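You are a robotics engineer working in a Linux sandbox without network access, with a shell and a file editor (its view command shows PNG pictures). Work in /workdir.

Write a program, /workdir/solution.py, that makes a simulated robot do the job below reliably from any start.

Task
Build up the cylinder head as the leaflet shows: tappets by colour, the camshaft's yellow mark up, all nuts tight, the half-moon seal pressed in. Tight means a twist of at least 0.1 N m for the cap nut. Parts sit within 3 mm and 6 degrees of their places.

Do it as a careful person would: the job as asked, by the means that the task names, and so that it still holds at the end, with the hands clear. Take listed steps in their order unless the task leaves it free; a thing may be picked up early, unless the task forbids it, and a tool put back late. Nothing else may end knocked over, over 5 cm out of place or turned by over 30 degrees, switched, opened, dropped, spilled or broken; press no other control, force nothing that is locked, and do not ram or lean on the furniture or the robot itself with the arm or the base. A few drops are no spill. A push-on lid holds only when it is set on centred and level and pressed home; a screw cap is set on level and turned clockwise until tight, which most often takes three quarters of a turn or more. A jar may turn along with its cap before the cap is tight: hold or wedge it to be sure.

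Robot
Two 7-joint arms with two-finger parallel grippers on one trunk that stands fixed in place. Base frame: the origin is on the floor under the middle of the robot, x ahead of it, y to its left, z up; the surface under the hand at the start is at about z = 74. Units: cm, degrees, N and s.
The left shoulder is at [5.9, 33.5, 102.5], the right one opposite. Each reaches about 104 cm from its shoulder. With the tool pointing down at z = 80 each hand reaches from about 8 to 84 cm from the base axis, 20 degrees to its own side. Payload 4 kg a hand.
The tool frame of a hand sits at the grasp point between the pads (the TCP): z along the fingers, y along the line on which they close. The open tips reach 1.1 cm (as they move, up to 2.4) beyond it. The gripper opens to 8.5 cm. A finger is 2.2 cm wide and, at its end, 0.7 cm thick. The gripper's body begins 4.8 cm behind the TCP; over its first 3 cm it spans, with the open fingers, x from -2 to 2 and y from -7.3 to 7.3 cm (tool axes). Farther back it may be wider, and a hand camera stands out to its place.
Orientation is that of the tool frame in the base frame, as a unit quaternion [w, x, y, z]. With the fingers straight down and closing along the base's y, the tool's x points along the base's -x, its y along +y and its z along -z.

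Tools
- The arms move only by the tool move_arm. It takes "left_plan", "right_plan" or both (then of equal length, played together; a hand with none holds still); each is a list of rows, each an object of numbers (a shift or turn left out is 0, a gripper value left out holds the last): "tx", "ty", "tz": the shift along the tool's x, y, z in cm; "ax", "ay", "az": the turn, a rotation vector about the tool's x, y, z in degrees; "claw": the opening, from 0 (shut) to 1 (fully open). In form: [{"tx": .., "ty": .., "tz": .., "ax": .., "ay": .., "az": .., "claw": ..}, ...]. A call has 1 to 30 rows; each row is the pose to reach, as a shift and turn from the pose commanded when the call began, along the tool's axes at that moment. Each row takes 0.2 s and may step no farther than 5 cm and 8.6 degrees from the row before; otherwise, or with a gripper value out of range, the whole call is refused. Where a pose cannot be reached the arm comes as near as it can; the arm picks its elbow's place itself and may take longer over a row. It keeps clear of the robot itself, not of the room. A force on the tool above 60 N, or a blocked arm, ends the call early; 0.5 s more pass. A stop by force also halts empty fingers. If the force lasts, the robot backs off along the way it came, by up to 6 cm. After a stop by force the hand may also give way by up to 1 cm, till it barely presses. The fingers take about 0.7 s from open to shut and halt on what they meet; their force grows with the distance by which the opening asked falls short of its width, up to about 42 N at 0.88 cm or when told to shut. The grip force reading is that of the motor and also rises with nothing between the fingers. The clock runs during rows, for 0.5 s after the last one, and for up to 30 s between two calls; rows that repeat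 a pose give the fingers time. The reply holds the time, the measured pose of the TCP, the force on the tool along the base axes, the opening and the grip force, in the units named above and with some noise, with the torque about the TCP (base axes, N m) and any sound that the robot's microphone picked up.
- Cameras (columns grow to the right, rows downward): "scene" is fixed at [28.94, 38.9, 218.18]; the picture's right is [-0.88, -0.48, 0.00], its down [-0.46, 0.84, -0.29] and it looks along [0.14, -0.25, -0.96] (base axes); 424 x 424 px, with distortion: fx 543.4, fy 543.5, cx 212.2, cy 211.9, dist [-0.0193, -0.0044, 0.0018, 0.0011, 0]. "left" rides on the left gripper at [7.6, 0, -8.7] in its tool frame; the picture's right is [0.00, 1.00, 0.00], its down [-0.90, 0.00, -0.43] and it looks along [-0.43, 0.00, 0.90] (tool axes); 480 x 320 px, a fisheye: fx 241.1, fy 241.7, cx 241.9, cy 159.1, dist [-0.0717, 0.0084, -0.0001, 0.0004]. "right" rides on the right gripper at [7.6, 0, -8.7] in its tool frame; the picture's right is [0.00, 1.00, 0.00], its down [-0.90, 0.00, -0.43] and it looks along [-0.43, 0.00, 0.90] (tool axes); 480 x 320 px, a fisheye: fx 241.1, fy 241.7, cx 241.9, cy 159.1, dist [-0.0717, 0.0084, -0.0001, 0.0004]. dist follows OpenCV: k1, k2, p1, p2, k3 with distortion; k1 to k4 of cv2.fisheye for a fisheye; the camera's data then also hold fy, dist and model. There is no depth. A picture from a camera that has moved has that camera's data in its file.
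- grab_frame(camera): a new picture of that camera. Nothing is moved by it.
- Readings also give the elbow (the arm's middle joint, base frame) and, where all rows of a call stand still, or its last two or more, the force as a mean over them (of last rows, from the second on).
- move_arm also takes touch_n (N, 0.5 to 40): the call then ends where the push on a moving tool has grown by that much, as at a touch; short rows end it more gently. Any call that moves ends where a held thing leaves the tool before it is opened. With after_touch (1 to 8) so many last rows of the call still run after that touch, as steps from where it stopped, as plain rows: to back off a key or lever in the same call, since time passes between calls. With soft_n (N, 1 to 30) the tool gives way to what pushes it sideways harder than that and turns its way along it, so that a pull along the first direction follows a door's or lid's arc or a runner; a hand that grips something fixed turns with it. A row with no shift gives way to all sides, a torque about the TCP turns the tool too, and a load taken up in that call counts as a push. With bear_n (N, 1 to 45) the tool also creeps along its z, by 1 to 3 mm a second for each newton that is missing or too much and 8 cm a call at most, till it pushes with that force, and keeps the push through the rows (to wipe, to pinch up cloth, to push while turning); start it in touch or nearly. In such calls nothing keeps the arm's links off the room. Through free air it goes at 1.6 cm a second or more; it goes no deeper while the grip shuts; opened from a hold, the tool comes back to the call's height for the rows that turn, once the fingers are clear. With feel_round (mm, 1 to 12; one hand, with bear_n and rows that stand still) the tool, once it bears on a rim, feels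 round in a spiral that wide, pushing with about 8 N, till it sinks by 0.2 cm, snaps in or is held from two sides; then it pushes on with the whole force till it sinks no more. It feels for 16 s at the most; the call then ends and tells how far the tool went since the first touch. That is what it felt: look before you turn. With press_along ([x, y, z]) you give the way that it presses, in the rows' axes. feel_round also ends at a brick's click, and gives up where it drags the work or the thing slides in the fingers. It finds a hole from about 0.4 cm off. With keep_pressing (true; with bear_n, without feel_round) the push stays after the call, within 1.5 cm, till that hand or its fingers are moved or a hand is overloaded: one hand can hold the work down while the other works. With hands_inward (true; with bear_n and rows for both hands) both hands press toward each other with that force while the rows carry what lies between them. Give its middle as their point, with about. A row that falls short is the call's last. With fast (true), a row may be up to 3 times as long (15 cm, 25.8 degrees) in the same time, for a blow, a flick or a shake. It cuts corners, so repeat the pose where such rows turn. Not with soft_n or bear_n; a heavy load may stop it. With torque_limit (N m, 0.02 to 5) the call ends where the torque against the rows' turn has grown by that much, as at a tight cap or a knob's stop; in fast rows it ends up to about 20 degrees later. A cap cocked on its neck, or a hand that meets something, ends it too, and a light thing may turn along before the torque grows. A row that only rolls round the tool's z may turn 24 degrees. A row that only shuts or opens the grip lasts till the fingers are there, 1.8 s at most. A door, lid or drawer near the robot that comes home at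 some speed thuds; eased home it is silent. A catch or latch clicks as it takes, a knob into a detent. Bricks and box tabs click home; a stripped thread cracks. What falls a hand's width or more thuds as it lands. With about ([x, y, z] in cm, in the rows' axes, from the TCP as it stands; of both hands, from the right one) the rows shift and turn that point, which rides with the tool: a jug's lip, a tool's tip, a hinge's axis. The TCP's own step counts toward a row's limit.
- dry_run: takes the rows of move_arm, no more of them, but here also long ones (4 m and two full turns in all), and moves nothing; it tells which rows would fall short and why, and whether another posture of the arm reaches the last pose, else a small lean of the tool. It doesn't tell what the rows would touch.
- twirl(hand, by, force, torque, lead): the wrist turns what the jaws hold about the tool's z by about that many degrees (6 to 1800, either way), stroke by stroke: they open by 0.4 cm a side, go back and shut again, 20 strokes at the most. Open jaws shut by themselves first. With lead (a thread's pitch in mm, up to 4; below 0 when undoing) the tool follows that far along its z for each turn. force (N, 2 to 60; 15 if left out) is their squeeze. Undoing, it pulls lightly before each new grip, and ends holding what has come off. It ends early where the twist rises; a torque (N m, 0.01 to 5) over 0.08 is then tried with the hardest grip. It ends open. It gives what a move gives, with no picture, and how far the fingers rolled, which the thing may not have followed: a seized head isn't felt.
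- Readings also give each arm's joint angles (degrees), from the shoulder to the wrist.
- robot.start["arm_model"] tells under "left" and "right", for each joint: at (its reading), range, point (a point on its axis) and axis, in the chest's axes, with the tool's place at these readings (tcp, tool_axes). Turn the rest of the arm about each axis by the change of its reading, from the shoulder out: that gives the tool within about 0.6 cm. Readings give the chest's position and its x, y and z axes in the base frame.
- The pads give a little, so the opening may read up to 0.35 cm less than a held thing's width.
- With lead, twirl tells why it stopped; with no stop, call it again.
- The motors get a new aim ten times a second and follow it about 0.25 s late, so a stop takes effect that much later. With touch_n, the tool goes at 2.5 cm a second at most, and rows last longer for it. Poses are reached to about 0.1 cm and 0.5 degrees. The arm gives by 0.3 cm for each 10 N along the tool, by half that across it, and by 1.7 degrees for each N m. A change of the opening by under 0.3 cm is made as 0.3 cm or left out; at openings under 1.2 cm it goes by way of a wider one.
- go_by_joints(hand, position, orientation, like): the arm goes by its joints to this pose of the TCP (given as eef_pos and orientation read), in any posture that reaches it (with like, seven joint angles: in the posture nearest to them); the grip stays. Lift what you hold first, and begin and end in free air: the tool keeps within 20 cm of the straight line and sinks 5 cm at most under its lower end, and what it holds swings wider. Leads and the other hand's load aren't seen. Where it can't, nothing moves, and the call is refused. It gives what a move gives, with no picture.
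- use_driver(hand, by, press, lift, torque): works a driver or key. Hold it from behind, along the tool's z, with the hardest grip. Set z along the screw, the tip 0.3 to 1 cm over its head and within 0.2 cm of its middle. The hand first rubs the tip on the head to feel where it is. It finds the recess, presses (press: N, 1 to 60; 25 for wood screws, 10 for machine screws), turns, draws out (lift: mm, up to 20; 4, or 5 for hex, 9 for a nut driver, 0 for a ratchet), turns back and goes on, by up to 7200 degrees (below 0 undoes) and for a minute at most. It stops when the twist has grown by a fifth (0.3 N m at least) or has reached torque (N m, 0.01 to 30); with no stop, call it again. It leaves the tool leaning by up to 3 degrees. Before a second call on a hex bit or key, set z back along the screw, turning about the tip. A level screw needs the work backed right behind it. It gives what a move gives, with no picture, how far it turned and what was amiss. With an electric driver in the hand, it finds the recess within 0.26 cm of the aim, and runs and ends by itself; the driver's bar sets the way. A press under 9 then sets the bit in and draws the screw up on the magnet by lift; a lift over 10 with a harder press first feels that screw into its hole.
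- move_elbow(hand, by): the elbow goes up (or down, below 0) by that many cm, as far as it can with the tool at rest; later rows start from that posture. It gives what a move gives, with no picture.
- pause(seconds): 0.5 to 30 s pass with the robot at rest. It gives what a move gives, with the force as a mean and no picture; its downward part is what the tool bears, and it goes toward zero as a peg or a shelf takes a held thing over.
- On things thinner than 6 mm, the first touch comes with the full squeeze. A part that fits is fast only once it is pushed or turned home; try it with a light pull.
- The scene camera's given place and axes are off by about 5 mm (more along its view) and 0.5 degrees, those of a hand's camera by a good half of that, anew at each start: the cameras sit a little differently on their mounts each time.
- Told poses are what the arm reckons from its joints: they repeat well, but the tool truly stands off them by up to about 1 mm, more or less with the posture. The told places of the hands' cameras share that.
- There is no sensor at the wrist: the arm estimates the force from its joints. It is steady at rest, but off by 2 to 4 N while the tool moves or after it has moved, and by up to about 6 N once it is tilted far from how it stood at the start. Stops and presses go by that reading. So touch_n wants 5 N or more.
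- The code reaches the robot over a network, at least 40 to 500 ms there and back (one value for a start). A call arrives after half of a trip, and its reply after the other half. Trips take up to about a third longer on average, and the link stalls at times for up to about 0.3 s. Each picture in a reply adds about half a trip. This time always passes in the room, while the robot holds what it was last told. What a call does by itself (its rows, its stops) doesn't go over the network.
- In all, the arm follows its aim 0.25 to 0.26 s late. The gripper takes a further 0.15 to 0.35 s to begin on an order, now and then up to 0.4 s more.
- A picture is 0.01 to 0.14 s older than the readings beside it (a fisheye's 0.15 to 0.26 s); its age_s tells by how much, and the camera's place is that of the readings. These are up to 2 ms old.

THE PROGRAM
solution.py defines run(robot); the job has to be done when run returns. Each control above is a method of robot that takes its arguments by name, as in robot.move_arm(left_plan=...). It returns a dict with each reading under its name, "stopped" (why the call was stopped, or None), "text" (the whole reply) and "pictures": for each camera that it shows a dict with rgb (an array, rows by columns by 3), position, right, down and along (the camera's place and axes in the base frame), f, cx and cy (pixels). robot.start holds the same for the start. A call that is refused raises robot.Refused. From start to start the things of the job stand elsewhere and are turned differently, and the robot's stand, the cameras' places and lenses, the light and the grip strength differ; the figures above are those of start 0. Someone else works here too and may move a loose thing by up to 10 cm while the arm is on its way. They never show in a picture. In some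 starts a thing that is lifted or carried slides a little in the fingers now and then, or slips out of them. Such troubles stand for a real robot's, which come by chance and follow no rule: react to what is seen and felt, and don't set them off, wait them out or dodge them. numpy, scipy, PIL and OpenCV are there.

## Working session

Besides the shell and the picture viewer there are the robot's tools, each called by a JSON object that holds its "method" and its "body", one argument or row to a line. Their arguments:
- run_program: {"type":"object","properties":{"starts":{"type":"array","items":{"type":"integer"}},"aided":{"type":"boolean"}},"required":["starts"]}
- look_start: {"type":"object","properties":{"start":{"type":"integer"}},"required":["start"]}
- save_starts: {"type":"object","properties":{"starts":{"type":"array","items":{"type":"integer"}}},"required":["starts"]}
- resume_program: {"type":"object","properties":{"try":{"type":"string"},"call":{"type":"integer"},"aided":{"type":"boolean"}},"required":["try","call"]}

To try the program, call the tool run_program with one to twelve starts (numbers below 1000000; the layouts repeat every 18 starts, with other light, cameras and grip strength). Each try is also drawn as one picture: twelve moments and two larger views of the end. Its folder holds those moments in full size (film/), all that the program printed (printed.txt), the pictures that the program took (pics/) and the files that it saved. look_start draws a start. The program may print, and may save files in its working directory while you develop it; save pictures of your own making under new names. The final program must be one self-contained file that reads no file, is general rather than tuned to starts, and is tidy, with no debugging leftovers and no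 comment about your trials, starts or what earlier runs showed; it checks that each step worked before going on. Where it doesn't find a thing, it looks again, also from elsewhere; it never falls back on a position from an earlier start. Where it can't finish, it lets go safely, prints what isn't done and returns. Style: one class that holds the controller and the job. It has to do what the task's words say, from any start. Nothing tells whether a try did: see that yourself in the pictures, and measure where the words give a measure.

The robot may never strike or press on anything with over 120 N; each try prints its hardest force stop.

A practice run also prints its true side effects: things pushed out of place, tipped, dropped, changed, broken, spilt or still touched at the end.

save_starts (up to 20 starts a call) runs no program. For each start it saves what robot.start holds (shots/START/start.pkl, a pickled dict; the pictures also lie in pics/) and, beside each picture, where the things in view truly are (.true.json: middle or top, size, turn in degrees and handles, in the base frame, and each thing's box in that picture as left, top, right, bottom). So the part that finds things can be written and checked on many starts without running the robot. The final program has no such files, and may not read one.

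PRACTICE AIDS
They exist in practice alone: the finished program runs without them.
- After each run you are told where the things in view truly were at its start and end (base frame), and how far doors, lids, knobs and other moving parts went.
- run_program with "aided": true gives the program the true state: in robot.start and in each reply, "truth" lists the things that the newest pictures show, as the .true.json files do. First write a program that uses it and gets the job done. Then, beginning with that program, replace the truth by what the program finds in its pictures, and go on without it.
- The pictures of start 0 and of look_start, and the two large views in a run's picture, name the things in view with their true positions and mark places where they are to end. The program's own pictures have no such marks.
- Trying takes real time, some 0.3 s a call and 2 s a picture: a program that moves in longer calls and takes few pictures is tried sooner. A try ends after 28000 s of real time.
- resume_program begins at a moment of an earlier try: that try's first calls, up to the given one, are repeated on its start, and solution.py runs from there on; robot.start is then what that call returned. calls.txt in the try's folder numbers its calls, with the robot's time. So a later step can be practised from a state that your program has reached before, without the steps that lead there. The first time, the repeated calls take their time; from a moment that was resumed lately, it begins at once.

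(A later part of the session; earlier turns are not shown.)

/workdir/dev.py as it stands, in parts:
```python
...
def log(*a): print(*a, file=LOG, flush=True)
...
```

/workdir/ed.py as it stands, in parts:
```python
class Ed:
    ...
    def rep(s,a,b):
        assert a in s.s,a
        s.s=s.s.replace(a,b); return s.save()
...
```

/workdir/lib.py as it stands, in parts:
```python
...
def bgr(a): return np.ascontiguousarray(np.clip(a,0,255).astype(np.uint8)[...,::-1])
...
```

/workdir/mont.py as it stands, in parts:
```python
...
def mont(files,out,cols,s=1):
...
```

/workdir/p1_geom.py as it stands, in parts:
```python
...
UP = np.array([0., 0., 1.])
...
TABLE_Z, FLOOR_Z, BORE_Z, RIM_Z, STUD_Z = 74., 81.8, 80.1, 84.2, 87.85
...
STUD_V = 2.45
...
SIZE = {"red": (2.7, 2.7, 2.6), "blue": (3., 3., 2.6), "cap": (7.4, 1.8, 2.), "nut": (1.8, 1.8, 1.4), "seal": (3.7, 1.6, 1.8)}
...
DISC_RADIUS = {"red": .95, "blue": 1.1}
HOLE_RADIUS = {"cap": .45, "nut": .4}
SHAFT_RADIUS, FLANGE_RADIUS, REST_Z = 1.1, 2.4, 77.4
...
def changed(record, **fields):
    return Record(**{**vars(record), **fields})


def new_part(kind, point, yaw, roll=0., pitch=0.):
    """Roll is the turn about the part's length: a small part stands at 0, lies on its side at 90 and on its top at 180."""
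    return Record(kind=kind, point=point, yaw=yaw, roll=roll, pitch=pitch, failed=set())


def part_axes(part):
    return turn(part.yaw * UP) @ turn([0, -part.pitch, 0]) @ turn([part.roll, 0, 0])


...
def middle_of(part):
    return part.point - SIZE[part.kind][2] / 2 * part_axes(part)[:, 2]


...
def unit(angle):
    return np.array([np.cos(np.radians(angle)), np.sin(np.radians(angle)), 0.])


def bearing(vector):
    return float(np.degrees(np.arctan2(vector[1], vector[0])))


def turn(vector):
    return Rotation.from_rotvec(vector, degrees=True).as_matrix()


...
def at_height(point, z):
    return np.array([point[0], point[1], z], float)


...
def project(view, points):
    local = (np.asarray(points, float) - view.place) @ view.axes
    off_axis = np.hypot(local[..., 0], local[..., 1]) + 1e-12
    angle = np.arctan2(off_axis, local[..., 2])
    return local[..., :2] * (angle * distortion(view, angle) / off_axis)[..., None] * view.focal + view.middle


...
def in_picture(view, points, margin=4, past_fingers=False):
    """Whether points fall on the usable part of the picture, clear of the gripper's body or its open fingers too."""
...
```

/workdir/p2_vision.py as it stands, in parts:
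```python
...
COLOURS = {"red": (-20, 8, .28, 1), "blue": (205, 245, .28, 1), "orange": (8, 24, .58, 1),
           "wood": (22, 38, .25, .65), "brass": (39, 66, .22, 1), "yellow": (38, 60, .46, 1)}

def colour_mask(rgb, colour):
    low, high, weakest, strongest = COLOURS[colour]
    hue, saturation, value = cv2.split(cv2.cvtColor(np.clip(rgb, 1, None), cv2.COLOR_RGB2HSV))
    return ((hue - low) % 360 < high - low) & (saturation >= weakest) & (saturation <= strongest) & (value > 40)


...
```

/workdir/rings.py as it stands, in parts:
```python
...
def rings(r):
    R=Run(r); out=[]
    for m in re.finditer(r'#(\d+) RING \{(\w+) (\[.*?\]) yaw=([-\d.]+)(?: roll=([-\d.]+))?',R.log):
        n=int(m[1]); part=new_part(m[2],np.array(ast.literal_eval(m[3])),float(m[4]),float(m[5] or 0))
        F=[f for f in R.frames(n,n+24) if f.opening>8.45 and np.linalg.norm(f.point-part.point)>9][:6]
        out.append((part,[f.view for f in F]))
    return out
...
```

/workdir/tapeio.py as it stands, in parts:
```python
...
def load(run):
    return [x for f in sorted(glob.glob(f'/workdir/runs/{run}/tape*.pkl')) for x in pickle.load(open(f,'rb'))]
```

```bash
cd /workdir && cat p4_work.py dev.py lib.py rings.py x_topple.py ed.py tapeio.py
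```

```text
    # ------------------------------------------------------------ picking up and setting down

    def approach(self, seat):
        """Brings a hand over a part for this seat, looks at the part and settles on a grasp."""
        grasp = self.choose_grasp(seat, [part for part in self.loose if part.kind == seat.kind])
        hand, part = grasp.hand, grasp.part
        if part.kind != "camshaft" and not is_fallen(part):
            self.travel(hand, *grip_pose(part, grasp.grip, HOVER), FULL_OPENING)
            self.find_again(self.look(hand), part)
        elif part.kind == "camshaft" and not self.in_saddles(part):
            self.examine_shaft(hand, part)
        grasp = self.choose_grasp(seat, [part])
        point, axes = grip_pose(part, grasp.grip, HOVER)
        here, present = self.pose(grasp.hand)
        if np.linalg.norm(point - here) > 1 or np.linalg.norm(turn_of(axes.T @ present)) > 8:
            self.travel(grasp.hand, point, axes, FULL_OPENING)
        return grasp

    def in_saddles(self, part):
        return part.kind == "camshaft" and part.point[2] > FLOOR_Z

    def refine(self, view, part):
        """Takes the part's exact place from a view from just above it."""
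        if part.kind == "camshaft":
            seen = fit_shaft([view], part, .6)
            seen = changed(seen, yaw=part.yaw) if seen.score > .15 else None
        else:
            seen = measure(view, part)
        if seen is None or flat_distance(seen.point, part.point) > .8:
            raise Mishap(f"the {part.kind} is not under the fingers")
        part.point = seen.point
        if part.kind not in TAPPETS:
            part.yaw += wrap(seen.yaw - part.yaw, 60 if part.kind == "nut" else 180)

    def pick(self, grasp):
        hand, part, grip = grasp.hand, grasp.part, grasp.grip
        gap = min(grip.width + JAW_MARGIN, FULL_OPENING)
        self.move(hand, *grip_pose(part, grip, 4.5 if part.kind == "camshaft" else 2.8), step=2., opening=gap)
        view = self.look(hand)
        if not self.in_saddles(part) and not is_fallen(part):
            self.refine(view, part)
        self.move(hand, *grip_pose(part, grip, 3.5 if part.kind == "camshaft" else 1.8))
        point, axes = grip_pose(part, grip)
        if self.feel(hand, point, axes, .4, 8.) and np.linalg.norm(self.pose(hand)[0] - point) > .25:
            part.failed.add((hand, grip.key))
            raise Mishap(f"the fingers met something on their way to the {part.kind}")
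        self.set_jaws(hand, grip.width - .5 if part.kind == "seal" else 0.)
        view = self.look(hand)
        if not -.4 - .3 * is_fallen(part) < self.opening(hand) - grip.width < .15:
            raise Mishap(f"the {part.kind} was not gripped squarely")
        point, axes = self.pose(hand)
        offset = axes.T @ (part.point - point) * [1, 0, 1]
        self.forget(part)
        self.held = Record(hand=hand, part=part, grip=grip, offset=offset, opening=self.opening(hand), size=1.)
        seen = self.see_held(view) if grip.fitting else None
        if seen and flat_distance(seen.point, part.point) < .4:
            note("grip", axes.T @ (seen.point - point) - offset, seen.size, wrap(seen.yaw - self.held_part().yaw, 60), self.opening(hand))
            self.held.offset, self.held.size = axes.T @ (seen.point - point), seen.size
        self.move(hand, *grip_pose(part, grip, HOVER), step=1.5)

    def held_part(self):
        """The held part as it should stand now."""
        point, axes = self.pose(self.held.hand)
        return changed(self.held.part, point=point + axes @ self.held.offset, yaw=bearing(axes @ self.held.grip.axes[0]))

    def see_held(self, view):
        part = self.held_part()
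        if part.kind == "camshaft":
            return changed(part, size=1.)
        seen = measure_held_nut(view, part) if part.kind == "nut" else measure(view, part)
        if seen and part.kind == "seal":
            closing = self.pose(self.held.hand)[1][:, 1]
            return changed(seen, point=seen.point - (seen.point - part.point) @ closing * closing, size=1.)
        return seen

    def check_hold(self, view):
        """Makes sure that the part still sits in the hand as it was gripped."""
        hold = self.held
        seen = self.see_held(view)
        point, axes = self.pose(hold.hand)
        slide = axes.T @ (seen.point - point) - hold.offset if seen else None
        note("hold" if seen and np.linalg.norm(slide) < .15 else "HOLD", slide, seen and seen.size / hold.size, self.opening(hold.hand) - hold.opening)
        if seen and np.linalg.norm(slide) > .22:
            raise Mishap(f"the {hold.part.kind} has slid in the fingers")
        if seen:
            hold.offset = hold.offset + .7 * slide

    def let_go(self, margin=.7):
        hold, self.held = self.held, None
        self.set_jaws(hold.hand, min(hold.grip.width + margin, FULL_OPENING))

    def set_down(self, takers):
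        """Stands the held part on a free spot of the bench; the camshaft goes back where it lay."""
        hold, taken = self.held, []
        for _ in range(3):
            part = hold.part if hold.part.kind == "camshaft" else self.choose_spot(hold, takers, taken)
            point, axes = grip_pose(part, hold.grip)
            self.travel(hold.hand, *grip_pose(part, hold.grip, HOVER))
            self.move(hold.hand, *grip_pose(part, hold.grip, 5.), step=2.)
            self.feel(hold.hand, point + .6 * UP, axes, .5) or self.feel(hold.hand, point - .6 * UP, axes, .2, 6.)
            if self.pose(hold.hand)[0][2] < point[2] + 1.:
                break
            taken.append(part.point)
            self.draw_back(hold.hand, 5.)
        stands = self.held_part()
        if part.kind == "camshaft":
            self.loose.append(part)
        else:
            place = at_height(middle_of(changed(stands, roll=part.roll)), TABLE_Z)
            self.loose.append(resting(part.kind, place, stands.yaw, part.roll if is_fallen(part) else 0.))
        self.let_go(JAW_MARGIN + .6)
        self.draw_back(hold.hand, HOVER)

    def fetch(self, seat):
        """Ends with a part for this seat in a hand that can fit it."""
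        for _ in range(3):
            if not any(part.kind == seat.kind for part in self.loose):
                self.take_stock(self.overview("right") + self.overview("left"))
            if not any(part.kind == seat.kind for part in self.loose):
                break
            grasp = self.approach(seat)
            self.pick(grasp)
            if grasp.direct:
                return
            self.set_down(self.fitting_hands(seat))
        raise Mishap(f"no {seat.kind} could be fetched")

    # ------------------------------------------------------------ fitting

    def seat_place(self, hand, seat, view=None):
        """Where this arm finds a seat, corrected by the nearest dots in a view."""
        head = self.head_for[hand]
        place = on_head(head, seat.u, seat.v, seat.z)
        dots, total, weights = dot_places(head), np.zeros(3), .05
        for number, pixel in see_dots(view, head) if view else ():
            miss = slide_to_height(view, view.place + rays(view, pixel), FLOOR_Z) - dots[number]
            if np.linalg.norm(miss) < .4:
                weight = 1 / (1 + (flat_distance(dots[number], place) / 6) ** 2)
                total, weights = total + weight * miss, weights + weight
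        note("dots", total / weights, weights)
        return place + total / weights

    def fitting_axes(self, seat):
        """The tool's axes that bring the held part into line with its seat."""
        hold, yaw = self.held, self.head_for[self.held.hand].yaw
        outward = self.outward(hold.hand, on_head(self.head, seat.u, seat.v, 0))
        if seat.kind == "nut":
            return tool_axes(outward)
        heading = yaw + 90 if seat.kind in TAPPETS else yaw + (90 if seat.kind == "camshaft" else 0) + hold.grip.heading
        return tool_axes(outward + wrap(heading - outward, 360 if seat.kind == "camshaft" else 180))

    def insert(self, seat):
        """Lowers the held part into or onto its seat till it touches there."""
        hold = self.held
        hand, axes, heavy = hold.hand, self.fitting_axes(seat), seat.kind == "camshaft"
        over_studs = STUD_Z + 1.2 + (FLANGE_RADIUS if heavy else SIZE[seat.kind][2])

        def tool_at(z):
            return at_height(place, z) - axes @ hold.offset

        def aim():
            view = self.look(hand)
            self.check_hold(view)
            return self.seat_place(hand, seat, view)

        def is_down():
            note("in", self.held_part().point - at_height(place, seat.rest), self.reading[hand + "_force"])
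            return self.held_part().point[2] < seat.rest + (.45 if heavy else .25)

        place = self.seat_place(hand, seat)
        self.travel(hand, tool_at(over_studs), axes)
        place = aim()
        self.move(hand, tool_at(over_studs - .4), axes)
        for _ in range(3):
            if not self.feel(hand, tool_at(seat.entry + .4), axes, .5):
                place = aim()
                self.move(hand, tool_at(seat.entry + .25), axes)
                self.feel(hand, tool_at(seat.rest - .35), axes, .2)
                if is_down():
                    return self.move(hand, tool_at(seat.rest), axes) if heavy else None
                self.play(hand, [self.pose(hand)] * 2, bear_n=8, feel_round=3)
                note("blocked, felt round")
                if is_down():
                    return
            note("blocked", self.held_part().point - place, self.reading[hand + "_force"])
            self.draw_back(hand, 1.)
        raise Mishap(f"the {seat.name} did not go into its place")

    def tighten(self, hand):
        """Runs the held nut down its stud till it is tight."""
        self.held = None
        start = self.pose(hand)[0]
        stops = 0
        for _ in range(6):
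            self.reading = self.robot.twirl(hand=hand, by=TWIRL, force=25, torque=.25, lead=1.25)
            note("twirl", self.reading["stopped"], self.pose(hand)[0] - start, heading_and_swing(self.pose(hand)[1])[1], self.opening(hand))
            stops += bool(self.reading["stopped"])
            if stops == 2 or TWIRL < 500:
                return

    def press_seal(self, hand, seat):
        """Presses on the seal with the shut fingers till it snaps home."""
        axes = self.pose(hand)[1]
        home = self.seat_place(hand, seat) + tip_reach(0) * UP
        self.move(hand, home + 2.5 * UP, axes, opening=0.)
        self.set_jaws(hand, 0.)
        self.feel(hand, home - .2 * UP, axes, .2, 6.)
        note("seal touch", self.pose(hand)[0] - home)
        for force in (20, 30, 38, 45):
            self.play(hand, [self.pose(hand)] * 6, bear_n=force)
            note("seal", force, self.pose(hand)[0] - home, self.reading[hand + "_force"], self.reading.get("heard"))
            if "snap" in str(self.reading.get("heard")):
                break
        self.draw_back(hand, 1.)
        self.feel(hand, home - .5 * UP, axes, .15, 6.)
        note("seal touch", self.pose(hand)[0] - home)
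        self.draw_back(hand, 3.)

    def check_shaft(self, hand, seat):
        """Makes sure that the camshaft lies in its saddles with the mark up; if not, it counts as loose again."""
        shaft = new_part("camshaft", self.seat_place(hand, seat), self.head_for[hand].yaw + 90)
        mark = fit_mark(self.look_at(hand, shaft.point + 11 * unit(shaft.yaw), 24), shaft)
        note("mark", mark)
        if mark and (abs(mark.roll) > 3 or abs(mark.shift) > .25):
            self.loose.append(changed(shaft, point=shaft.point + mark.shift * unit(shaft.yaw), roll=float(np.clip(mark.roll, -20, 20))))
            raise Mishap("the camshaft's mark is not in its place")

    def fit(self, seat):
        self.fetch(seat)
        hand = self.held.hand
        self.insert(seat)
        if seat.kind == "nut":
            self.tighten(hand)
        else:
            self.let_go()
        self.draw_back(hand, 3.)
        if seat.kind == "camshaft":
            return self.check_shaft(hand, seat)
        place = self.seat_place(hand, seat)
        seen = measure(self.look(hand), Record(kind=seat.kind, point=place, yaw=self.head.yaw))
        note("seated", seen and seen.point - place, seen and seen.size)
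        if seat.kind == "seal":
            self.press_seal(hand, seat)

    def recover(self):
        """Brings the hands into a safe state after a mishap."""
        for hand in set(HANDS) - self.parked:
            if self.held is None:
                self.set_jaws(hand, min(self.opening(hand) + JAW_MARGIN, FULL_OPENING))
            if self.pose(hand)[0][2] < 88:
                self.draw_back(hand, HOVER)
        if self.held:
            self.set_down(HANDS)

    def build(self):
        self.survey()
        for step in self.steps:
            for seat in sorted(step, key=lambda seat: len(self.fitting_hands(seat))):
                for _ in range(6):
                    try:
                        self.recover() if _ else None
                        self.fit(seat)
                        seat.done = True
                        break
                    except Mishap as mishap:
                        note("MISHAP", seat.name, mishap)
                else:
                    self.recover()
        for hand in HANDS:
            self.park(hand)


# ======== dev only
import pickle, time, os, functools, traceback
LOG = None
def log(*a): print(*a, file=LOG, flush=True)
def note(*a): log('      #%d' % len(PX.log), *[fmt(x) for x in a])
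class Proxy:
    def __init__(s, robot, tape=None, upto=None):
        s.r = robot; s.log = []; s.tape = tape; s.upto = upto; s.t0 = time.time()
        s.start = tape[0] if tape else robot.start
        s.log.append(dict(s.start)); s.Refused = getattr(robot, 'Refused', RuntimeError); s.t = 0
    def __getattr__(s, name):
        def call(**kw):
            n = len(s.log)
            if s.tape and n <= s.upto:
                if n >= len(s.tape): raise EOFError('tape end')
                nm, k, out = s.tape[n]
                if nm != name: raise EOFError('tape diverged at %d: %s vs %s' % (n, nm, name))
            else:
                out = getattr(s.r, name)(**kw)
                out = {k: ({c: dict(p) for c, p in v.items()} if k == 'pictures' else v) for k, v in out.items()}
            s.log.append((name, kw, out)); s.t = out.get('t', s.t)
            st = out.get('stopped') or ''
            if (st and 'as much as was asked' not in st) or out.get('heard'): log('   !! call', n, name, st[:200], '| heard', out.get('heard'))
            extra = [l for l in out.get('text', '').split('\n') if l and not l.startswith(('left', 'right', 'chest', 't:', 'stopped', 'heard'))]
            if extra and name not in ('grab_frame', 'move_elbow'): log('   .. call', n, name, [e[:200] for e in extra])
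            return out
        return call
    def dump(s):
        for k in range(0, len(s.log), 150): pickle.dump(s.log[k:k + 150], open('tape%02d.pkl' % (k // 150), 'wb'))
def load_tape(run):
    import glob
    return [x for f in sorted(glob.glob(f'/workdir/runs/{run}/tape*.pkl')) for x in pickle.load(open(f, 'rb'))]
def fmt(x):
    if isinstance(x, np.ndarray): return str(np.round(x.astype(float), 2).tolist()).replace(', ', ',') if x.size <= 6 else 'arr'
    if isinstance(x, (float, np.floating)): return round(float(x), 2)
    if isinstance(x, Record):
        d = vars(x)
        if 'rgb' in d: return 'view'
        if 'entry' in d: return x.name
        if 'key' in d: return 'grip%s%s' % (str(x.key).replace(' ', ''), '>%d'%x.release if x.release else '')
        return '{' + ' '.join('%s' % fmt(v) if k in ('kind', 'point', 'hand', 'part', 'grip') else '%s=%s' % (k, fmt(v)) for k, v in d.items() if k not in ('points', 'axes', 'failed') and not (k in ('pitch', 'roll') and 'kind' in d and v == 0)) + '}'
    if isinstance(x, (list, tuple)): return '[' + ','.join(str(fmt(v)) for v in x) + ']' if len(x) <= 7 else 'list%d' % len(x)
    return x
PX = None
def traced(f, name, skip, args=True):
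    @functools.wraps(f)
    def g(*a, **k):
        n = len(PX.log)
        try: r = f(*a, **k)
        except Exception as e:
            log('[%d-%d t%d] %s %s RAISED %r' % (n, len(PX.log) - 1, PX.t, name, fmt(a[skip:]), e)); raise
        log(('[%d-%d t%d] %s %s -> %s' % (n, len(PX.log) - 1, PX.t, name, fmt(a[skip:]) if args else '', fmt(r)))[:330]); return r
    return g
def trace(methods, funcs=''):
    for m in methods.split(): setattr(HeadBuilder, m, traced(getattr(HeadBuilder, m), m, 1))
    for m in funcs.split(): globals()[m] = traced(globals()[m], m, 9)
def dev_run(robot, tape=None, upto=None, main=None):
    global PX, LOG
    LOG = open('log.txt', 'w')
    PX = Proxy(robot, tape, upto)
    trace('approach pick choose_spot fit recover examine_shaft', 'fit_mount')
    old = HeadBuilder.list_parts
    def lp(s, v):
        old(s, v); log('parts', ' '.join(fmt(p) for p in s.loose))
    HeadBuilder.list_parts = lp
    j = HeadBuilder(PX)
    try: (main or HeadBuilder.build)(j)
    except Exception: log(traceback.format_exc()); print(traceback.format_exc()[-400:])
    finally:
        PX.dump(); log('real', time.time() - PX.t0, 'sim', PX.t)
import pickle,sys,glob,json
for f in ('p1_geom.py','p2_vision.py','p2b_parts.py','p2c_shaft.py','p2d_bench.py'): exec(open(f).read())
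from mont import mont
np.set_printoptions(precision=2,suppress=True,linewidth=170)
from tapeio import load as tape
def views_of(T):
    bal={h:colour_balance(T[0]['pictures'][h]) for h in HANDS}
    return [(n,k['camera'],make_view(o['pictures'][k['camera']],balance=bal[k['camera']])) for n,(nm,k,o) in enumerate(T[1:],1) if nm=='grab_frame']
def bgr(a): return np.ascontiguousarray(np.clip(a,0,255).astype(np.uint8)[...,::-1])
from truth import truth
NAMES={'exhaust tappet':'red','inlet tappet':'blue','bearing cap':'cap','cap nut':'nut','half-moon seal':'seal','camshaft':'camshaft'}
def calibrated(T):
    bal={h:colour_balance(T[0]['pictures'][h]) for h in HANDS}
    head=find_head([make_view(T[0]['pictures'][h],balance=bal[h]) for h in HANDS]); V=views_of(T); out=[]
    for h in ('right','left'):
        W=[v for n,c,v in V if c==h]
        m,head,e=fit_mount([(v,see_dots(v,head)) for v in W],head); out+=[remounted(v,m) for v in W]
    return head,out
def draw_bench(B,boxes,extra=()):
    im=np.zeros(B.mat.shape+(3,),np.uint8); im[B.valid]=(60,0,0); im[B.mat]=(90,90,90); im[B.wood]=(0,120,220); im[B.paper]=(255,255,255)
    im=cv2.resize(im,None,fx=2,fy=2,interpolation=cv2.INTER_NEAREST)
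    for b in boxes:
        c=[b.point+i*b.half[0]*unit(b.yaw)+j*b.half[1]*unit(b.yaw+90) for i,j in((1,1),(1,-1),(-1,-1),(-1,1))]
        cv2.polylines(im,[np.rint((np.array(c)-B.points[0,0])[:,:2]*4+.5).astype(np.int32)],True,(0,255,0))
    for p in extra: cv2.circle(im,tuple(np.rint((p-B.points[0,0])[:2]*4).astype(int).tolist()),4,(0,0,255),-1)
    return im[:,80:520]
import re,ast
class Run:
        s.T=tape(path); s.log=open(f'runs/{path}/log.txt').read()
        F=re.findall(r'fit_mount \[\] -> \[(\[.*?\]),\{origin=(\[.*?\]) yaw=(.*?)\},(.*?)\]',s.log); F=[f for f in F if float(f[3])<.6]
        s.mount={h:np.array(ast.literal_eval(f[0])) for h,f in zip(('right','left'),F)}
        s.head={h:Record(origin=np.array(ast.literal_eval(f[1])),yaw=float(f[2])) for h,f in zip(('right','left'),F)}
        s.bal={h:colour_balance(s.T[0]['pictures'][h]) for h in HANDS}
    def at(s,n):
        while s.T[n][0]!='grab_frame': n-=1
        h=s.T[n][1]['camera']; r=s.T[n-1][2]; w,x,y,z=r[h+'_orientation']
        return Record(n=n,hand=h,view=make_view(s.T[n][2]['pictures'][h],s.mount[h],s.bal[h]),point=np.array(r[h+'_eef_pos']),axes=Rotation.from_quat([x,y,z,w]).as_matrix(),opening=r[h+'_opening'],grip=r[h+'_gripper_force'],head=s.head[h])
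    def frames(s,a=80,b=99999): return [s.at(n) for n in range(a,min(b,len(s.T))) if s.T[n][0]=='grab_frame']
exec(open('lib.py').read())
def rings(r):
    R=Run(r); out=[]
    for m in re.finditer(r'#(\d+) RING \{(\w+) (\[.*?\]) yaw=([-\d.]+)(?: roll=([-\d.]+))?',R.log):
        n=int(m[1]); part=new_part(m[2],np.array(ast.literal_eval(m[3])),float(m[4]),float(m[5] or 0))
        F=[f for f in R.frames(n,n+24) if f.opening>8.45 and np.linalg.norm(f.point-part.point)>9][:6]
        out.append((part,[f.view for f in F]))
    return out
if __name__=='__main__':
  ims=[]
  def crop(v,p,w=48,s=2):
    x,y=np.rint(project(v,p)).astype(int); im=np.pad(bgr(v.rgb),((99,99),(99,99),(0,0)))[y+99-w:y+99+w,x+99-w:x+99+w]
    return cv2.resize(im,None,fx=s,fy=s,interpolation=cv2.INTER_CUBIC)
  for part,V in rings('015_start4'):
    if part.kind=='cap' or (part.roll==180 and part.kind!='seal'): ims+=([crop(v,middle_of(part)) for v in V]+[np.zeros((192,192,3),np.uint8)]*6)[:6]
  mont(ims,'v/m.png',6,1)
def topple(j, part, to):
    """dev: turns a part further from upright by 90 deg"""
    opts = []
    for hand in HANDS:
        ways = []
        for g in righting_grips(part.kind, part.roll):
            rel = [r for r in ((90, -90) if to == 90 else (180,)) if (turn([r, 0, 0]) @ g.axes)[2, 2] < -np.cos(np.radians(51))]
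            if rel: ways.append(changed(g, release=rel[0], cost=0))
        for dy in ((0, 60, 120) if part.kind in ('red', 'blue', 'nut') and not part.roll else (0,)):
            opts += [changed(o, dy=dy) for o in j.rate_grips(hand, changed(part, yaw=part.yaw + dy), ways, j.obstacles(part))]
    o = max(opts, key=lambda o: o.score); part.yaw += o.dy; o.part = part
    j.travel(o.hand, *grip_pose(part, o.grip, HOVER), FULL_OPENING)
    j.refine = lambda *a: None
    j.pick(o); del j.refine
    old = globals()['grips']
    if to == 90: globals()['grips'] = lambda p: [changed(g, release=0) for g in old(p) if g.axes[2, 2] > .6]
    try: j.set_down([o.hand])
    finally: globals()['grips'] = old
    return j.loose[-1]
def main(j):
    j.survey()
    for kind in ('cap', 'nut', 'blue', 'seal'):
        try:
            seat = Record(kind=kind, u=0, v=0, name=kind)
            g = j.approach(seat); j.pick(g); j.set_down(HANDS); part = j.loose[-1]
            g = j.choose_grasp(seat, [part]); j.travel(g.hand, *grip_pose(part, g.grip, HOVER), FULL_OPENING); j.find_again(j.look(g.hand), part)
            if kind != 'nut': note('RING', part); j.look_round(middle_of(part), 22)
            for to in (90, 180):
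                part = topple(j, part, to)
                note('RING', part); j.look_round(middle_of(part), 22)
            while part.roll:
                j.pick(j.approach_part(seat, part)); j.set_down(HANDS); part = j.loose[-1]
                note('RIGHTED', part); j.look_at(j.last_hand, middle_of(part), 22, tilt=0)
        except (Mishap, ValueError, Trouble) as e:
            note('MISHAP', kind, e); j.recover()

def nut_test(j):
    j.fit(j.steps[2][1])
    for seat in j.steps[3][2:4]:
        j.fetch(seat); hand = j.held.hand; j.insert(seat); j.held = None; start = j.pose(hand)[0]
        def tw(by, torque):
            j.reading = j.robot.twirl(hand=hand, by=by, force=25, torque=torque, lead=1.25)
            tr = [t for t in j.robot.grab_frame(camera=hand).get('truth', []) if t['name'] == 'cap nut' and flat_distance(t['centre'], start) < 1]
            note('TW', by, torque, j.reading['stopped'], j.pose(hand)[0] - start, heading_and_swing(j.pose(hand)[1])[1], j.reading[hand + '_force'], [(t['centre'][2], t['yaw']) for t in tr], j.reading['t'])
            return j.reading['stopped']
        for _ in range(4):
            if tw(1500, .15): break
        for t in (.15, .25, .25, .4): tw(60, t)
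        j.draw_back(hand, 3.)

def approach_part(j, seat, part):
    g = j.choose_grasp(seat, [part]); j.travel(g.hand, *grip_pose(part, g.grip, HOVER), FULL_OPENING); j.last_hand = g.hand; return g
HeadBuilder.approach_part = approach_part
class Ed:
    def __init__(s,p): s.p=p; s.s=open(p).read()
    def sub(s,a,b,new):
        i=s.s.index(a); j=s.s.index(b,i) if b else len(s.s); s.s=s.s[:i]+new+s.s[j:]; return s.save()
    def rep(s,a,b):
        assert a in s.s,a
        s.s=s.s.replace(a,b); return s.save()
    def save(s): open(s.p,'w').write(s.s); return s
import pickle,glob,functools
@functools.lru_cache(2)
def load(run):
    return [x for f in sorted(glob.glob(f'/workdir/runs/{run}/tape*.pkl')) for x in pickle.load(open(f,'rb'))]
```

```bash
cd /workdir && ls runs runs/015_start4 runs/013_start4 && cat mp.py tp.py brief.sh lg.sh mont.py truth.py && df -h /workdir | tail -1 && du -sh runs
```

```text
runs:
003_start0
004_start0
005_start0
006_start0
007_start0
008_start11
008_start12
008_start2
008_start8
009_start2
010_start0
011_start1
011_start2
011_start3
011_start4
012_start4
012_start5
012_start6
012_start7
012_start8
012_start9
013_start4
013_start6
014_start1
014_start4
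015_start4
015_start7

runs/013_start4:
calls.txt
film.png
log.txt
printed.txt
solution.py
tape.pkl

runs/015_start4:
calls.txt
film
film.png
log.txt
pics
printed.txt
solution.py
tape00.pkl
tape01.pkl
tape02.pkl
tape03.pkl
tape04.pkl
# mp.py cols scale crop run:n run:n ...
import sys,pickle,cv2,numpy as np,functools
from mont import mont
from tapeio import load
ims=[]; crop={'all':(0,320,0,480),'mid':(110,290,140,344),'wide':(40,300,90,394),'tight':(160,270,180,304),'up':(60,260,130,354)}[sys.argv[3]]
for a in sys.argv[4:]:
    if ':' in a: r,a=a.split(':'); r=r.replace('s','_start')
    T=load(r); n=min(int(a),len(T)-1)
    while T[n][0]!='grab_frame': n-=1
    im=np.ascontiguousarray(T[n][2]['pictures'][T[n][1]['camera']]['rgb'][crop[0]:crop[1],crop[2]:crop[3],::-1]); s=float(sys.argv[2])
    im=cv2.resize(im,None,fx=s,fy=s,interpolation=cv2.INTER_CUBIC); cv2.putText(im,r[-2:]+':'+str(n),(3,14),0,.5,(0,255,0)); ims.append(im)
mont(ims,'v/m.png',int(sys.argv[1]),1)
# tp.py run a b : compact tape listing
import sys,pickle,numpy as np
from tapeio import load; T=load(sys.argv[1]); h=None
for n in range(int(sys.argv[2]),min(int(sys.argv[3])+1,len(T))):
    nm,k,o=T[n]
    if nm=='grab_frame': print(n,'grab'); continue
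    if nm=='move_arm': h='left' if 'left_plan' in k else 'right'
    h=k.get('hand',h) or (sys.argv[4] if len(sys.argv)>4 else 'left')
    opt={a:b for a,b in k.items() if not a.endswith('plan') and a!='hand'}
    rows=k.get(h+'_plan'); last=[round(rows[-1][a],2) for a in('tx','ty','tz')] if rows else ''
    print(n,nm[:5],h[0],len(rows or []),last,opt,'t',o['t'],o[h+'_eef_pos'],'F',o[h+'_force'],'T',o[h+'_ft_torque'],'op',o[h+'_opening'],(o['stopped'] or '')[:60],o.get('heard') or '')
#!/bin/bash
# brief.sh NNN : the notable lines of a batch
for d in /workdir/runs/$1_start*; do echo "== $(basename $d) $(tail -1 $d/log.txt) relays $(grep -c choose_spot $d/log.txt)"
grep -e MISHAP -e HOLD -e blocked -e '!! call' -e Error -e Trouble -e ' mark ' -e 'seal touch' -e NOTE $d/log.txt | sed -e 's/   */ /' | cut -c1-${2:-170} | head -${3:-14}; done
#!/bin/bash
# lg.sh run from to
grep -v -e ' dots ' -e '\] pick .*-> None' /workdir/runs/$1/log.txt | sed -e 's/ score=[0-9.-]*//g' -e 's/ yaw=/ y/g' -e 's/   */  /' | sed -n "${2:-1},${3:-9999}p" | cut -c1-${4:-200}
import sys,cv2,numpy as np
def mont(files,out,cols,s=1):
    ims=[cv2.imread(f) if isinstance(f,str) else f for f in files]
    ims=[cv2.resize(i,None,fx=s,fy=s,interpolation=cv2.INTER_CUBIC) for i in ims]
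    h=max(i.shape[0] for i in ims);w=max(i.shape[1] for i in ims)
    rows=(len(ims)+cols-1)//cols
    M=np.zeros((rows*h,cols*w,3),np.uint8)
    for k,i in enumerate(ims):
        M[k//cols*h:k//cols*h+i.shape[0],k%cols*w:k%cols*w+i.shape[1]]=i
    cv2.imwrite(out,M)
if __name__=='__main__':
    mont(sys.argv[4:],sys.argv[1],int(sys.argv[2]),float(sys.argv[3]))
import json,glob,pickle
def truth(s):
    out={}
    for c in ('scene','left','right'):
        for t in json.load(open(f'shots/{s}/pics/000_{c}.true.json'))['things']:
            out[(t['name'],tuple(t.get('centre',t.get('top',[0]))))]=t
    return list(out.values())
if __name__=='__main__':
  for s in range(18):
    d=pickle.load(open(f'shots/{s}/start.pkl','rb'))
    print('==',s,d['left_eef_pos'],d['right_eef_pos'],d['left_orientation'],d['chest position'], d['pictures']['left']['f'],d['pictures']['left']['rgb'].shape)
    by={}
    for t in truth(s):
        by.setdefault(t['name'],[]).append('%.0f,%.0f,%.1f/%d%s'%(*t['centre'],t['yaw'],'' if t['tilt']==0 else ' T%d'%t['tilt']))
    for k,v in by.items(): print('  ',k,' '.join(v))
/dev/vda        252G  1.8G   80G   3% /
393M	runs
```

View /workdir/start0/pics/000_scene.png

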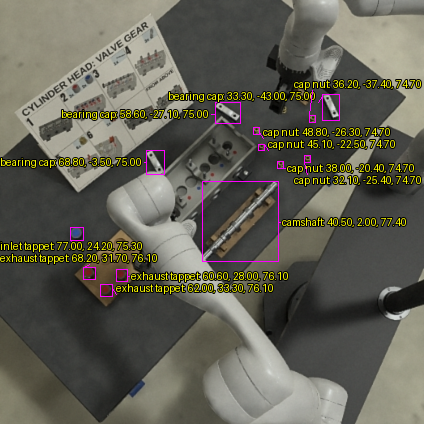

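```bash
cd /workdir && cat > t1.py <<'E'
from rings import *
def crop(v,p,w=40,s=2):
    x,y=np.rint(project(v,p)).astype(int); im=np.pad(bgr(v.rgb),((99,99),(99,99),(0,0)))[y+99-w:y+99+w,x+99-w:x+99+w]
    return cv2.resize(im,None,fx=s,fy=s,interpolation=cv2.INTER_CUBIC)
for r in ('015_start4','015_start7','013_start4','013_start6'):
    RR=rings(r); print(r,[(p.kind,p.roll,len(V)) for p,V in RR])
    ims=[]
    for part,V in RR:
        if part.kind!='cap': ims+=([crop(v,middle_of(part),32) for v in V]+[np.zeros((128,128,3),np.uint8)]*6)[:6]
    if ims: mont(ims,f'v/r{r}.png',6,1)
E
python3 t1.py; grep -c truth runs/015_start4/log.txt; python3 -c "
from tapeio import load
T=load('015_start4'); print([t for t in T[100][2].get('truth',[])][:2]); T=load('013_start4'); print([t for t in T[100][2].get('truth',[])][:2])"
```

```text
015_start4 [('cap', 0.0, 6), ('cap', 90.0, 6), ('cap', 180.0, 6), ('nut', 90.0, 6), ('nut', 180.0, 6), ('blue', 0.0, 6), ('blue', -90.0, 6), ('blue', 180.0, 6), ('seal', 0.0, 6), ('seal', 90.0, 6), ('seal', 180.0, 6)]
015_start7 [('cap', 0.0, 6), ('blue', 0.0, 6), ('blue', 90.0, 6), ('blue', 180.0, 6), ('seal', 0.0, 6)]
013_start4 [('red', 0.0, 6), ('red', -90.0, 6)]
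013_start6 [('red', 0.0, 6), ('nut', 0.0, 6), ('nut', 90.0, 6), ('seal', 0.0, 6), ('seal', -90.0, 6)]
0
[{'name': 'inlet tappet', 'centre': [64.6, 34.9, 75.3], 'size': [3.0, 3.0, 2.6], 'yaw': 156.0, 'tilt': 0, 'foot_top_z': [74.0, 76.6]}, {'name': 'exhaust tappet', 'centre': [48.9, 42.0, 75.3], 'size': [2.7, 2.7, 2.6], 'yaw': -152.0, 'tilt': 0, 'foot_top_z': [74.0, 76.6]}]
[{'name': 'inlet tappet', 'centre': [64.6, 34.9, 75.3], 'size': [3.0, 3.0, 2.6], 'yaw': 156.0, 'tilt': 0, 'foot_top_z': [74.0, 76.6]}, {'name': 'exhaust tappet', 'centre': [48.9, 42.0, 75.3], 'size': [2.7, 2.7, 2.6], 'yaw': -152.0, 'tilt': 0, 'foot_top_z': [74.0, 76.6]}]
```

View /workdir/v/r015_start4.png

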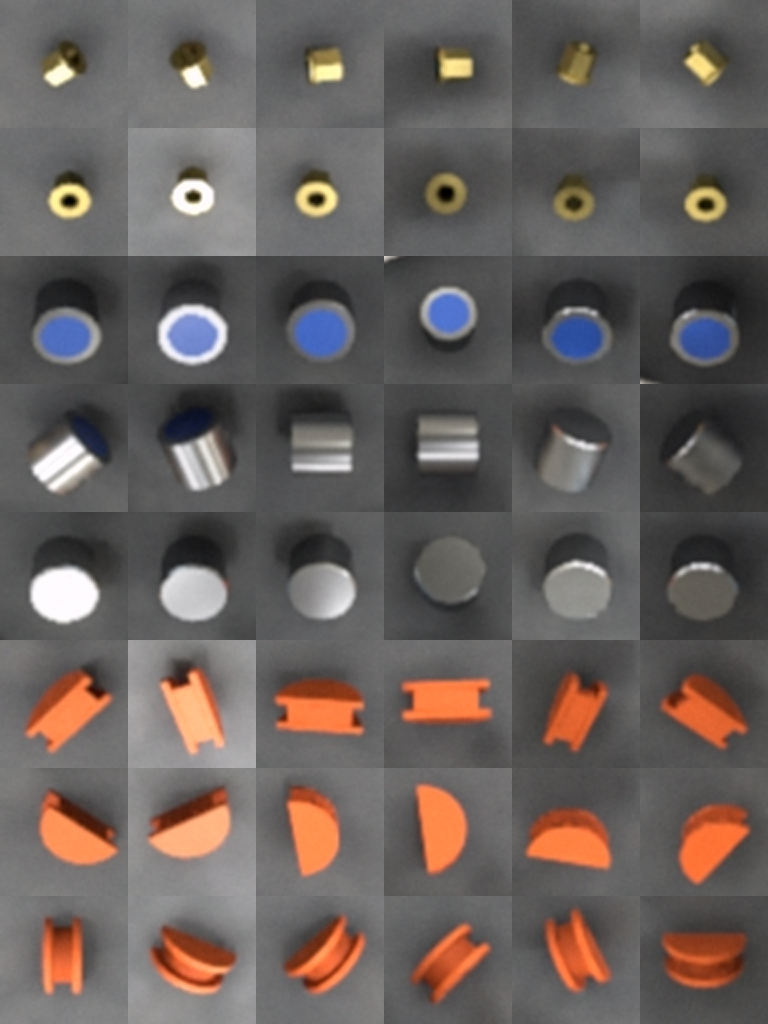

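```bash
cd /workdir && cat > p2e_search.py <<'E'


# ---------------------------------------------------------------- parts that have been dropped or moved

def arc(radius, count, start=0., end=360., middle=0.):
    return [middle * unit(0) + radius * unit(a) for a in np.linspace(start, end, count, endpoint=abs(end - start) < 360)]


def prism(corners, low, high, solid=True):
    """A prism's edges in short pieces: middle, extent and the normals of the two faces. Without `solid`, a hole's rims."""
    corners = np.array(corners, float)
    sides = np.roll(corners, -1, axis=0) - corners
    normals = np.cross(sides, UP) / np.linalg.norm(sides, axis=1, keepdims=True)
    edges = [(corner + z * UP, side, normal if solid else face, face)
             for corner, side, normal in zip(corners, sides, normals) for z, face in ((low, -UP), (high, UP))]
    if solid:
        edges += [(corner + low * UP, (high - low) * UP, a, b) for corner, a, b in zip(corners, normals, np.roll(normals, 1, axis=0))]
    pieces = []
    for start, extent, a, b in edges:
        count = int(np.linalg.norm(extent) / 1.1) + 1
        pieces += [(start + (k + .5) / count * extent, extent / count, a, b) for k in range(count)]
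    return np.array(pieces)


def wire_frame(kind):
    """A small part's edges about its middle, and the places and normals of patches that show its colour."""
    length, width, height = np.array(SIZE[kind]) / 2
    upright = turn([90, 0, 0]).T
    patches = [(.45 * unit(a), normal) for a in (0, 120, 240) for normal in np.r_[np.eye(3), -np.eye(3)]]
    if kind == "cap":
        side = [(length, 0, 0), (length, 2 * height, 0), (-length, 2 * height, 0), (-length, 0, 0)] + arc(SHAFT_RADIUS, 7, 180, 0)
        edges = [prism(np.array(side) - [0, height, 0], -width, width) @ upright]
        edges += [prism(arc(HOLE_RADIUS[kind], 6, middle=x), -height, height, False) for x in (-STUD_V, STUD_V)]
    elif kind == "seal":
        edges = [prism(np.array(arc(length, 9, 180, 360)) + [0, height, 0], -width, width) @ upright]
    elif kind == "nut":
        body, flange = prism(arc(.866, 6), .2 - height, height), prism(arc(length, 12), -height, .2 - height)
        edges = [body[body[:, 3, 2] > -.5], flange[flange[:, 3, 2] < .5], prism(arc(HOLE_RADIUS[kind], 6), -height, height, False)]
    else:
        edges = [prism(arc(length + .02, 14), -height, height), prism(arc(DISC_RADIUS[kind] + .04, 8), -height, height, False)[1::2]]
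        patches = [(.6 * unit(a) + height * UP, UP) for a in range(0, 360, 60)]
    return Record(edges=np.concatenate(edges), patches=np.array(patches))


def edge_map(view, kind, blur):
    """For each pixel, the direction of its edge as cosine and sine of twice the angle, and whether it has the part's colour."""
    picture = np.log(view.rgb + 25)
    dx, dy = (gaussian_filter(picture, (.8, .8, 0), order) for order in ((0, 1, 0), (1, 0, 0)))
    scale = cv2.dilate((dx ** 2 + dy ** 2).sum(2), np.ones((3, 3))) + .003
    colour = {"nut": "brass", "seal": "orange", "cap": "grey"}.get(kind, kind)
    layers = [(dy ** 2 - dx ** 2).sum(2) / scale, -2 * (dx * dy).sum(2) / scale, colour_mask(view.rgb * 1.5, colour)]
    return changed(view, layers=gaussian_filter(np.dstack(layers).astype(np.float32), (blur, blur, 0)))


def local_projection(view, places):
    """How a view shows the space close around each of these places."""
    pixels = project(view, places)
    slopes = np.stack([project(view, places + step) - project(view, places - step) for step in np.eye(3) / 2], -1)
    toward = (view.place - places) / np.linalg.norm(view.place - places, axis=1, keepdims=True)
    return Record(layers=view.layers, pixels=pixels.T[..., None].astype(np.float32),
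                  slopes=slopes.swapaxes(0, 1).astype(np.float32), toward=toward.astype(np.float32))


def likeness(seen, frame, axes):
    """How well one view shows a wire frame with these axes at each place of a local projection."""
    def layers_at(points):
        return cv2.remap(seen.layers, *(seen.pixels + seen.slopes @ points.T), cv2.INTER_LINEAR)

    points, extents, first, second = (frame.edges @ axes.T).astype(np.float32).swapaxes(0, 1)
    a, b = seen.toward @ first.T > 0, seen.toward @ second.T > 0
    dx, dy = seen.slopes @ extents.T
    length, layers = np.hypot(dx, dy) + 1e-6, layers_at(points)
    shown = (a != b) | (a & ((first * second).sum(1) < .7))
    edges = (shown * (layers[..., 0] * (dx ** 2 - dy ** 2) + layers[..., 1] * 2 * dx * dy) / length).sum(1) / (shown * length).sum(1)
    points, normals = (frame.patches @ axes.T).astype(np.float32).swapaxes(0, 1)
    shown = np.clip(seen.toward @ normals.T - .15, 0, .25) * 4
    return edges + .3 * (shown * (layers_at(points)[..., 2] - .75)).sum(1) / np.maximum(shown.sum(1), 6)


def resting_attitudes(kind):
    """Yaw and roll of the ways in which a part can rest, but for those that look alike."""
    if kind == "cap":
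        return list(product(range(0, 180, 6), (0,)))
    upright = {"nut": (0, 20, 40), "seal": range(0, 180, 15)}.get(kind, (0,))
    return list(product(upright, (0, 180))) + list(product(range(0, 360, 15), (90,)))


def climb(maps, frame, middle, axes, steps, tilts=True):
    """Shifts and turns a wire frame in ever smaller steps till the views show it best."""
    nudges = np.array(list(product((0, -1, 1), repeat=3)))
    turns = [0 * UP, UP, -UP] + [unit(a) for a in range(0, 360 * tilts, 90)]
    size = np.linalg.norm(frame.edges[:, 0], axis=1).mean()
    for step in steps:
        for _ in range(8):
            seen = [local_projection(view, middle + step * nudges) for view in maps]
            options = [turn(np.degrees(step / size) * way) @ axes for way in turns]
            scores = np.array([sum(likeness(s, frame, option) for s in seen) / (len(seen) + .5) for option in options])
            i, j = np.unravel_index(scores.argmax(), scores.shape)
            axes, middle = options[i], middle + step * nudges[j]
            if i == j == 0:
                break
    return Record(middle=middle, axes=axes, score=float(scores.max()))


def fit_wire_frame(views, kind, grounds, visible):
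    """The likeliest poses of a part on the given ground points, best first; `visible` tells which view shows which point."""
    frame = wire_frame(kind)
    rough, fine = ([edge_map(view, kind, blur) for view in views] for blur in (2., .5))
    places = grounds + (SIZE[kind][1] + SIZE[kind][2]) / 4 * UP
    attitudes = [part_axes(new_part(kind, None, *attitude)) for attitude in resting_attitudes(kind)]
    scores = np.zeros((len(attitudes), len(places)))
    for view, shown in zip(rough, visible):
        for chunk in np.array_split(np.flatnonzero(shown), shown.sum() // 2000 + 1) if shown.any() else ():
            seen = local_projection(view, places[chunk])
            scores[:, chunk] += [likeness(seen, frame, axes) + .2 for axes in attitudes]
    scores /= visible.sum(0) + .5
    fits = []
    for _ in range(8):
        i, j = np.unravel_index(scores.argmax(), scores.shape)
        alike = [axes[:, 2] @ attitudes[i][:, 2] > .8 for axes in attitudes]
        scores[np.ix_(alike, np.linalg.norm(places - places[j], axis=1) < 1.5)] = 0
        shown = np.flatnonzero(visible[:, j])
        for roll in (0, 90, 180, 270) if kind == "cap" else (0,):
            fit = climb([rough[k] for k in shown], frame, places[j], attitudes[i] @ turn([roll, 0, 0]), (.2,), False)
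            fits.append(climb([fine[k] for k in shown], frame, fit.middle, fit.axes, (.16, .08, .04)))
    return sorted(fits, key=lambda fit: -fit.score)
E
python3 - <<'E'
from ed import Ed
Ed('/workdir/p2_vision.py').rep('''"yellow": (38, 60, .46, 1)}''','''"yellow": (38, 60, .46, 1), "grey": (0, 361, 0, .2)}''')
Ed('/workdir/lib.py').rep("'p2d_bench.py')","'p2d_bench.py','p2e_search.py')")
E
cat > t2.py <<'E'
from rings import *
import time
def desc(f):
    z=f.axes[:,2]; return '%.2f %s tilt%d z%d x%d'%(f.score,np.round(f.middle-mid,1),np.degrees(np.arccos(z[2].clip(-1,1))),bearing(z)+90,bearing(f.axes[:,0]))
for r in sys.argv[1:]:
    for part,V in rings(r):
        t=time.time(); mid=middle_of(part)
        s=np.arange(-12,12,.4); G=np.array([(x,y,0) for x in s for y in s if x*x+y*y<144])+at_height(mid,TABLE_Z)+[.13,.2,0]
        vis=np.array([in_picture(v,G+UP,12,True) for v in V]); k=vis.sum(0)>=3
        F=fit_wire_frame(V,part.kind,G[k],vis[:,k]); b=F[0]
        oth=[f for f in F if np.linalg.norm(f.middle-b.middle)<1.5 and f.axes[:,2]@b.axes[:,2]<.8]; far=[f for f in F if np.linalg.norm(f.middle-b.middle)>3]
        print(part.kind,int(part.roll),int(part.yaw),'|',desc(b),'| alt',desc(oth[0]) if oth else '','| far',desc(far[0]) if far else '','%.0fs'%(time.time()-t))
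E
python3 t2.py 015_start4 015_start7 013_start4 013_start6
```

```text
cap 0 97 | 0.43 [-8.1  5.1 -0. ] tilt2 z25 x52 | alt 0.40 [-8.   5.3 -0. ] tilt92 z52 x52 | far 0.40 [-0.1  0.  -0.1] tilt1 z90 x96 3s
cap 90 -14 | 0.44 [ 0.   0.  -0.1] tilt91 z-14 x165 | alt 0.35 [-0.1 -0.  -0.1] tilt91 z165 x165 | far 0.25 [-11.6  -3.2  -0.4] tilt90 z96 x95 3s
cap 180 157 | 0.45 [-0.  0. -0.] tilt175 z80 x157 | alt 0.39 [ 0.1 -0.2 -0.2] tilt3 z124 x156 | far 0.28 [-3.7  1.5 -0.8] tilt93 z-21 x157 2s
nut 90 -30 | 0.45 [-0.  -0.1 -0.2] tilt99 z-29 x-29 | alt 0.41 [-0.1 -0.1 -0.2] tilt75 z150 x150 | far  1s
nut 180 -63 | 0.44 [0.2 0.1 0.1] tilt176 z-88 x9 | alt 0.34 [0.2 0.1 0.3] tilt14 z237 x9 | far  1s
blue 0 171 | 0.54 [0.  0.  0.1] tilt5 z88 x-1 | alt 0.47 [0.  0.  0.1] tilt174 z-84 x-1 | far  1s
blue -90 9 | 0.56 [ 3.6 -8.  -0.1] tilt5 z220 x7 | alt 0.49 [ 3.6 -8.  -0.1] tilt174 z40 x7 | far 0.41 [-12.1  -0.8  -0.2] tilt173 z194 x5 1s
blue 180 -170 | 0.55 [ 1.6 -8.   0.1] tilt4 z215 x0 | alt 0.48 [ 1.6 -8.   0.1] tilt175 z35 x0 | far 0.46 [ 0.1 -0.   0. ] tilt177 z63 x-16 1s
seal 0 78 | 0.43 [0.1 0.1 0.1] tilt10 z178 x80 | alt 0.36 [0.  0.  0.2] tilt93 z81 x81 | far  1s
seal 90 171 | 0.48 [0.3 0.2 0. ] tilt95 z179 x179 | alt 0.36 [ 0.3  0.4 -0.1] tilt0 z90 x-1 | far  1s
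seal 180 -61 | 0.53 [-0.1 -0.1  0.1] tilt176 z-63 x117 | alt 0.37 [-0.1 -0.1  0.1] tilt88 z118 x118 | far  1s
cap 0 113 | 0.40 [-0.1  0.  -0.1] tilt3 z103 x112 | alt 0.33 [-0.  -0.   0.1] tilt90 z114 x113 | far 0.24 [10.   1.5  0.3] tilt88 z-83 x95 2s
blue 0 130 | 0.52 [0.  0.  0.1] tilt2 z178 x5 | alt 0.45 [0.  0.  0.1] tilt177 z-1 x5 | far 0.48 [-9.4  1.3  0.8] tilt0 z118 x-5 1s
blue 90 -4 | 0.34 [-0.1 -0.1  0.1] tilt89 z-3 x-3 | alt 0.26 [-0.1 -0.2  0. ] tilt92 z175 x174 | far 0.21 [-8.  -8.4 -0.1] tilt93 z-87 x-88 1s
blue 180 -176 | 0.46 [ 0.1 -0.   0. ] tilt176 z41 x-6 | alt 0.15 [ 0.1 -0.1 -0.1] tilt92 z157 x157 | far 0.22 [-11.8  -2.   -0.2] tilt82 z-88 x-86 1s
seal 0 101 | 0.45 [0.  0.1 0.1] tilt2 z1 x99 | alt 0.37 [0.1 0.2 0.2] tilt93 z-78 x-78 | far  1s
red 0 -157 | 0.55 [ 0.  -0.   0.1] tilt3 z241 x5 | alt 0.48 [ 0.  -0.   0.1] tilt176 z61 x5 | far 0.50 [-4.1 -7.   0. ] tilt5 z73 x-2 1s
red -90 -25 | 0.53 [ 5.9 -5.1 -0. ] tilt2 z180 x6 | alt 0.47 [ 5.9 -5.1 -0. ] tilt177 z0 x6 | far 0.31 [ 0.3 -0.1 -0.1] tilt91 z154 x154 1s
red 0 153 | 0.49 [ 0.   0.  -0.1] tilt4 z0 x15 | alt 0.43 [ 0.   0.  -0.1] tilt175 z180 x15 | far 0.47 [11.4  0.6  0.9] tilt11 z151 x-18 1s
nut 0 -10 | 0.47 [ 0. -0.  0.] tilt0 z90 x-2 | alt 0.37 [ 0.  -0.  -0.1] tilt170 z-78 x-14 | far 0.42 [-3.2  6.4  0. ] tilt0 z90 x10 1s
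nut 90 158 | 0.43 [-0.2  0.4 -0.2] tilt90 z155 x155 | alt 0.41 [-0.3  0.3 -0.2] tilt75 z-24 x-24 | far  1s
seal 0 74 | 0.48 [0.1 0.  0.1] tilt10 z158 x78 | alt 0.39 [0.  0.  0.2] tilt92 z75 x76 | far  1s
seal -90 167 | 0.53 [-0.  -0.5 -0. ] tilt87 z-18 x-18 | alt 0.39 [ 0.  -0.6 -0.1] tilt6 z-24 x160 | far  1s
```

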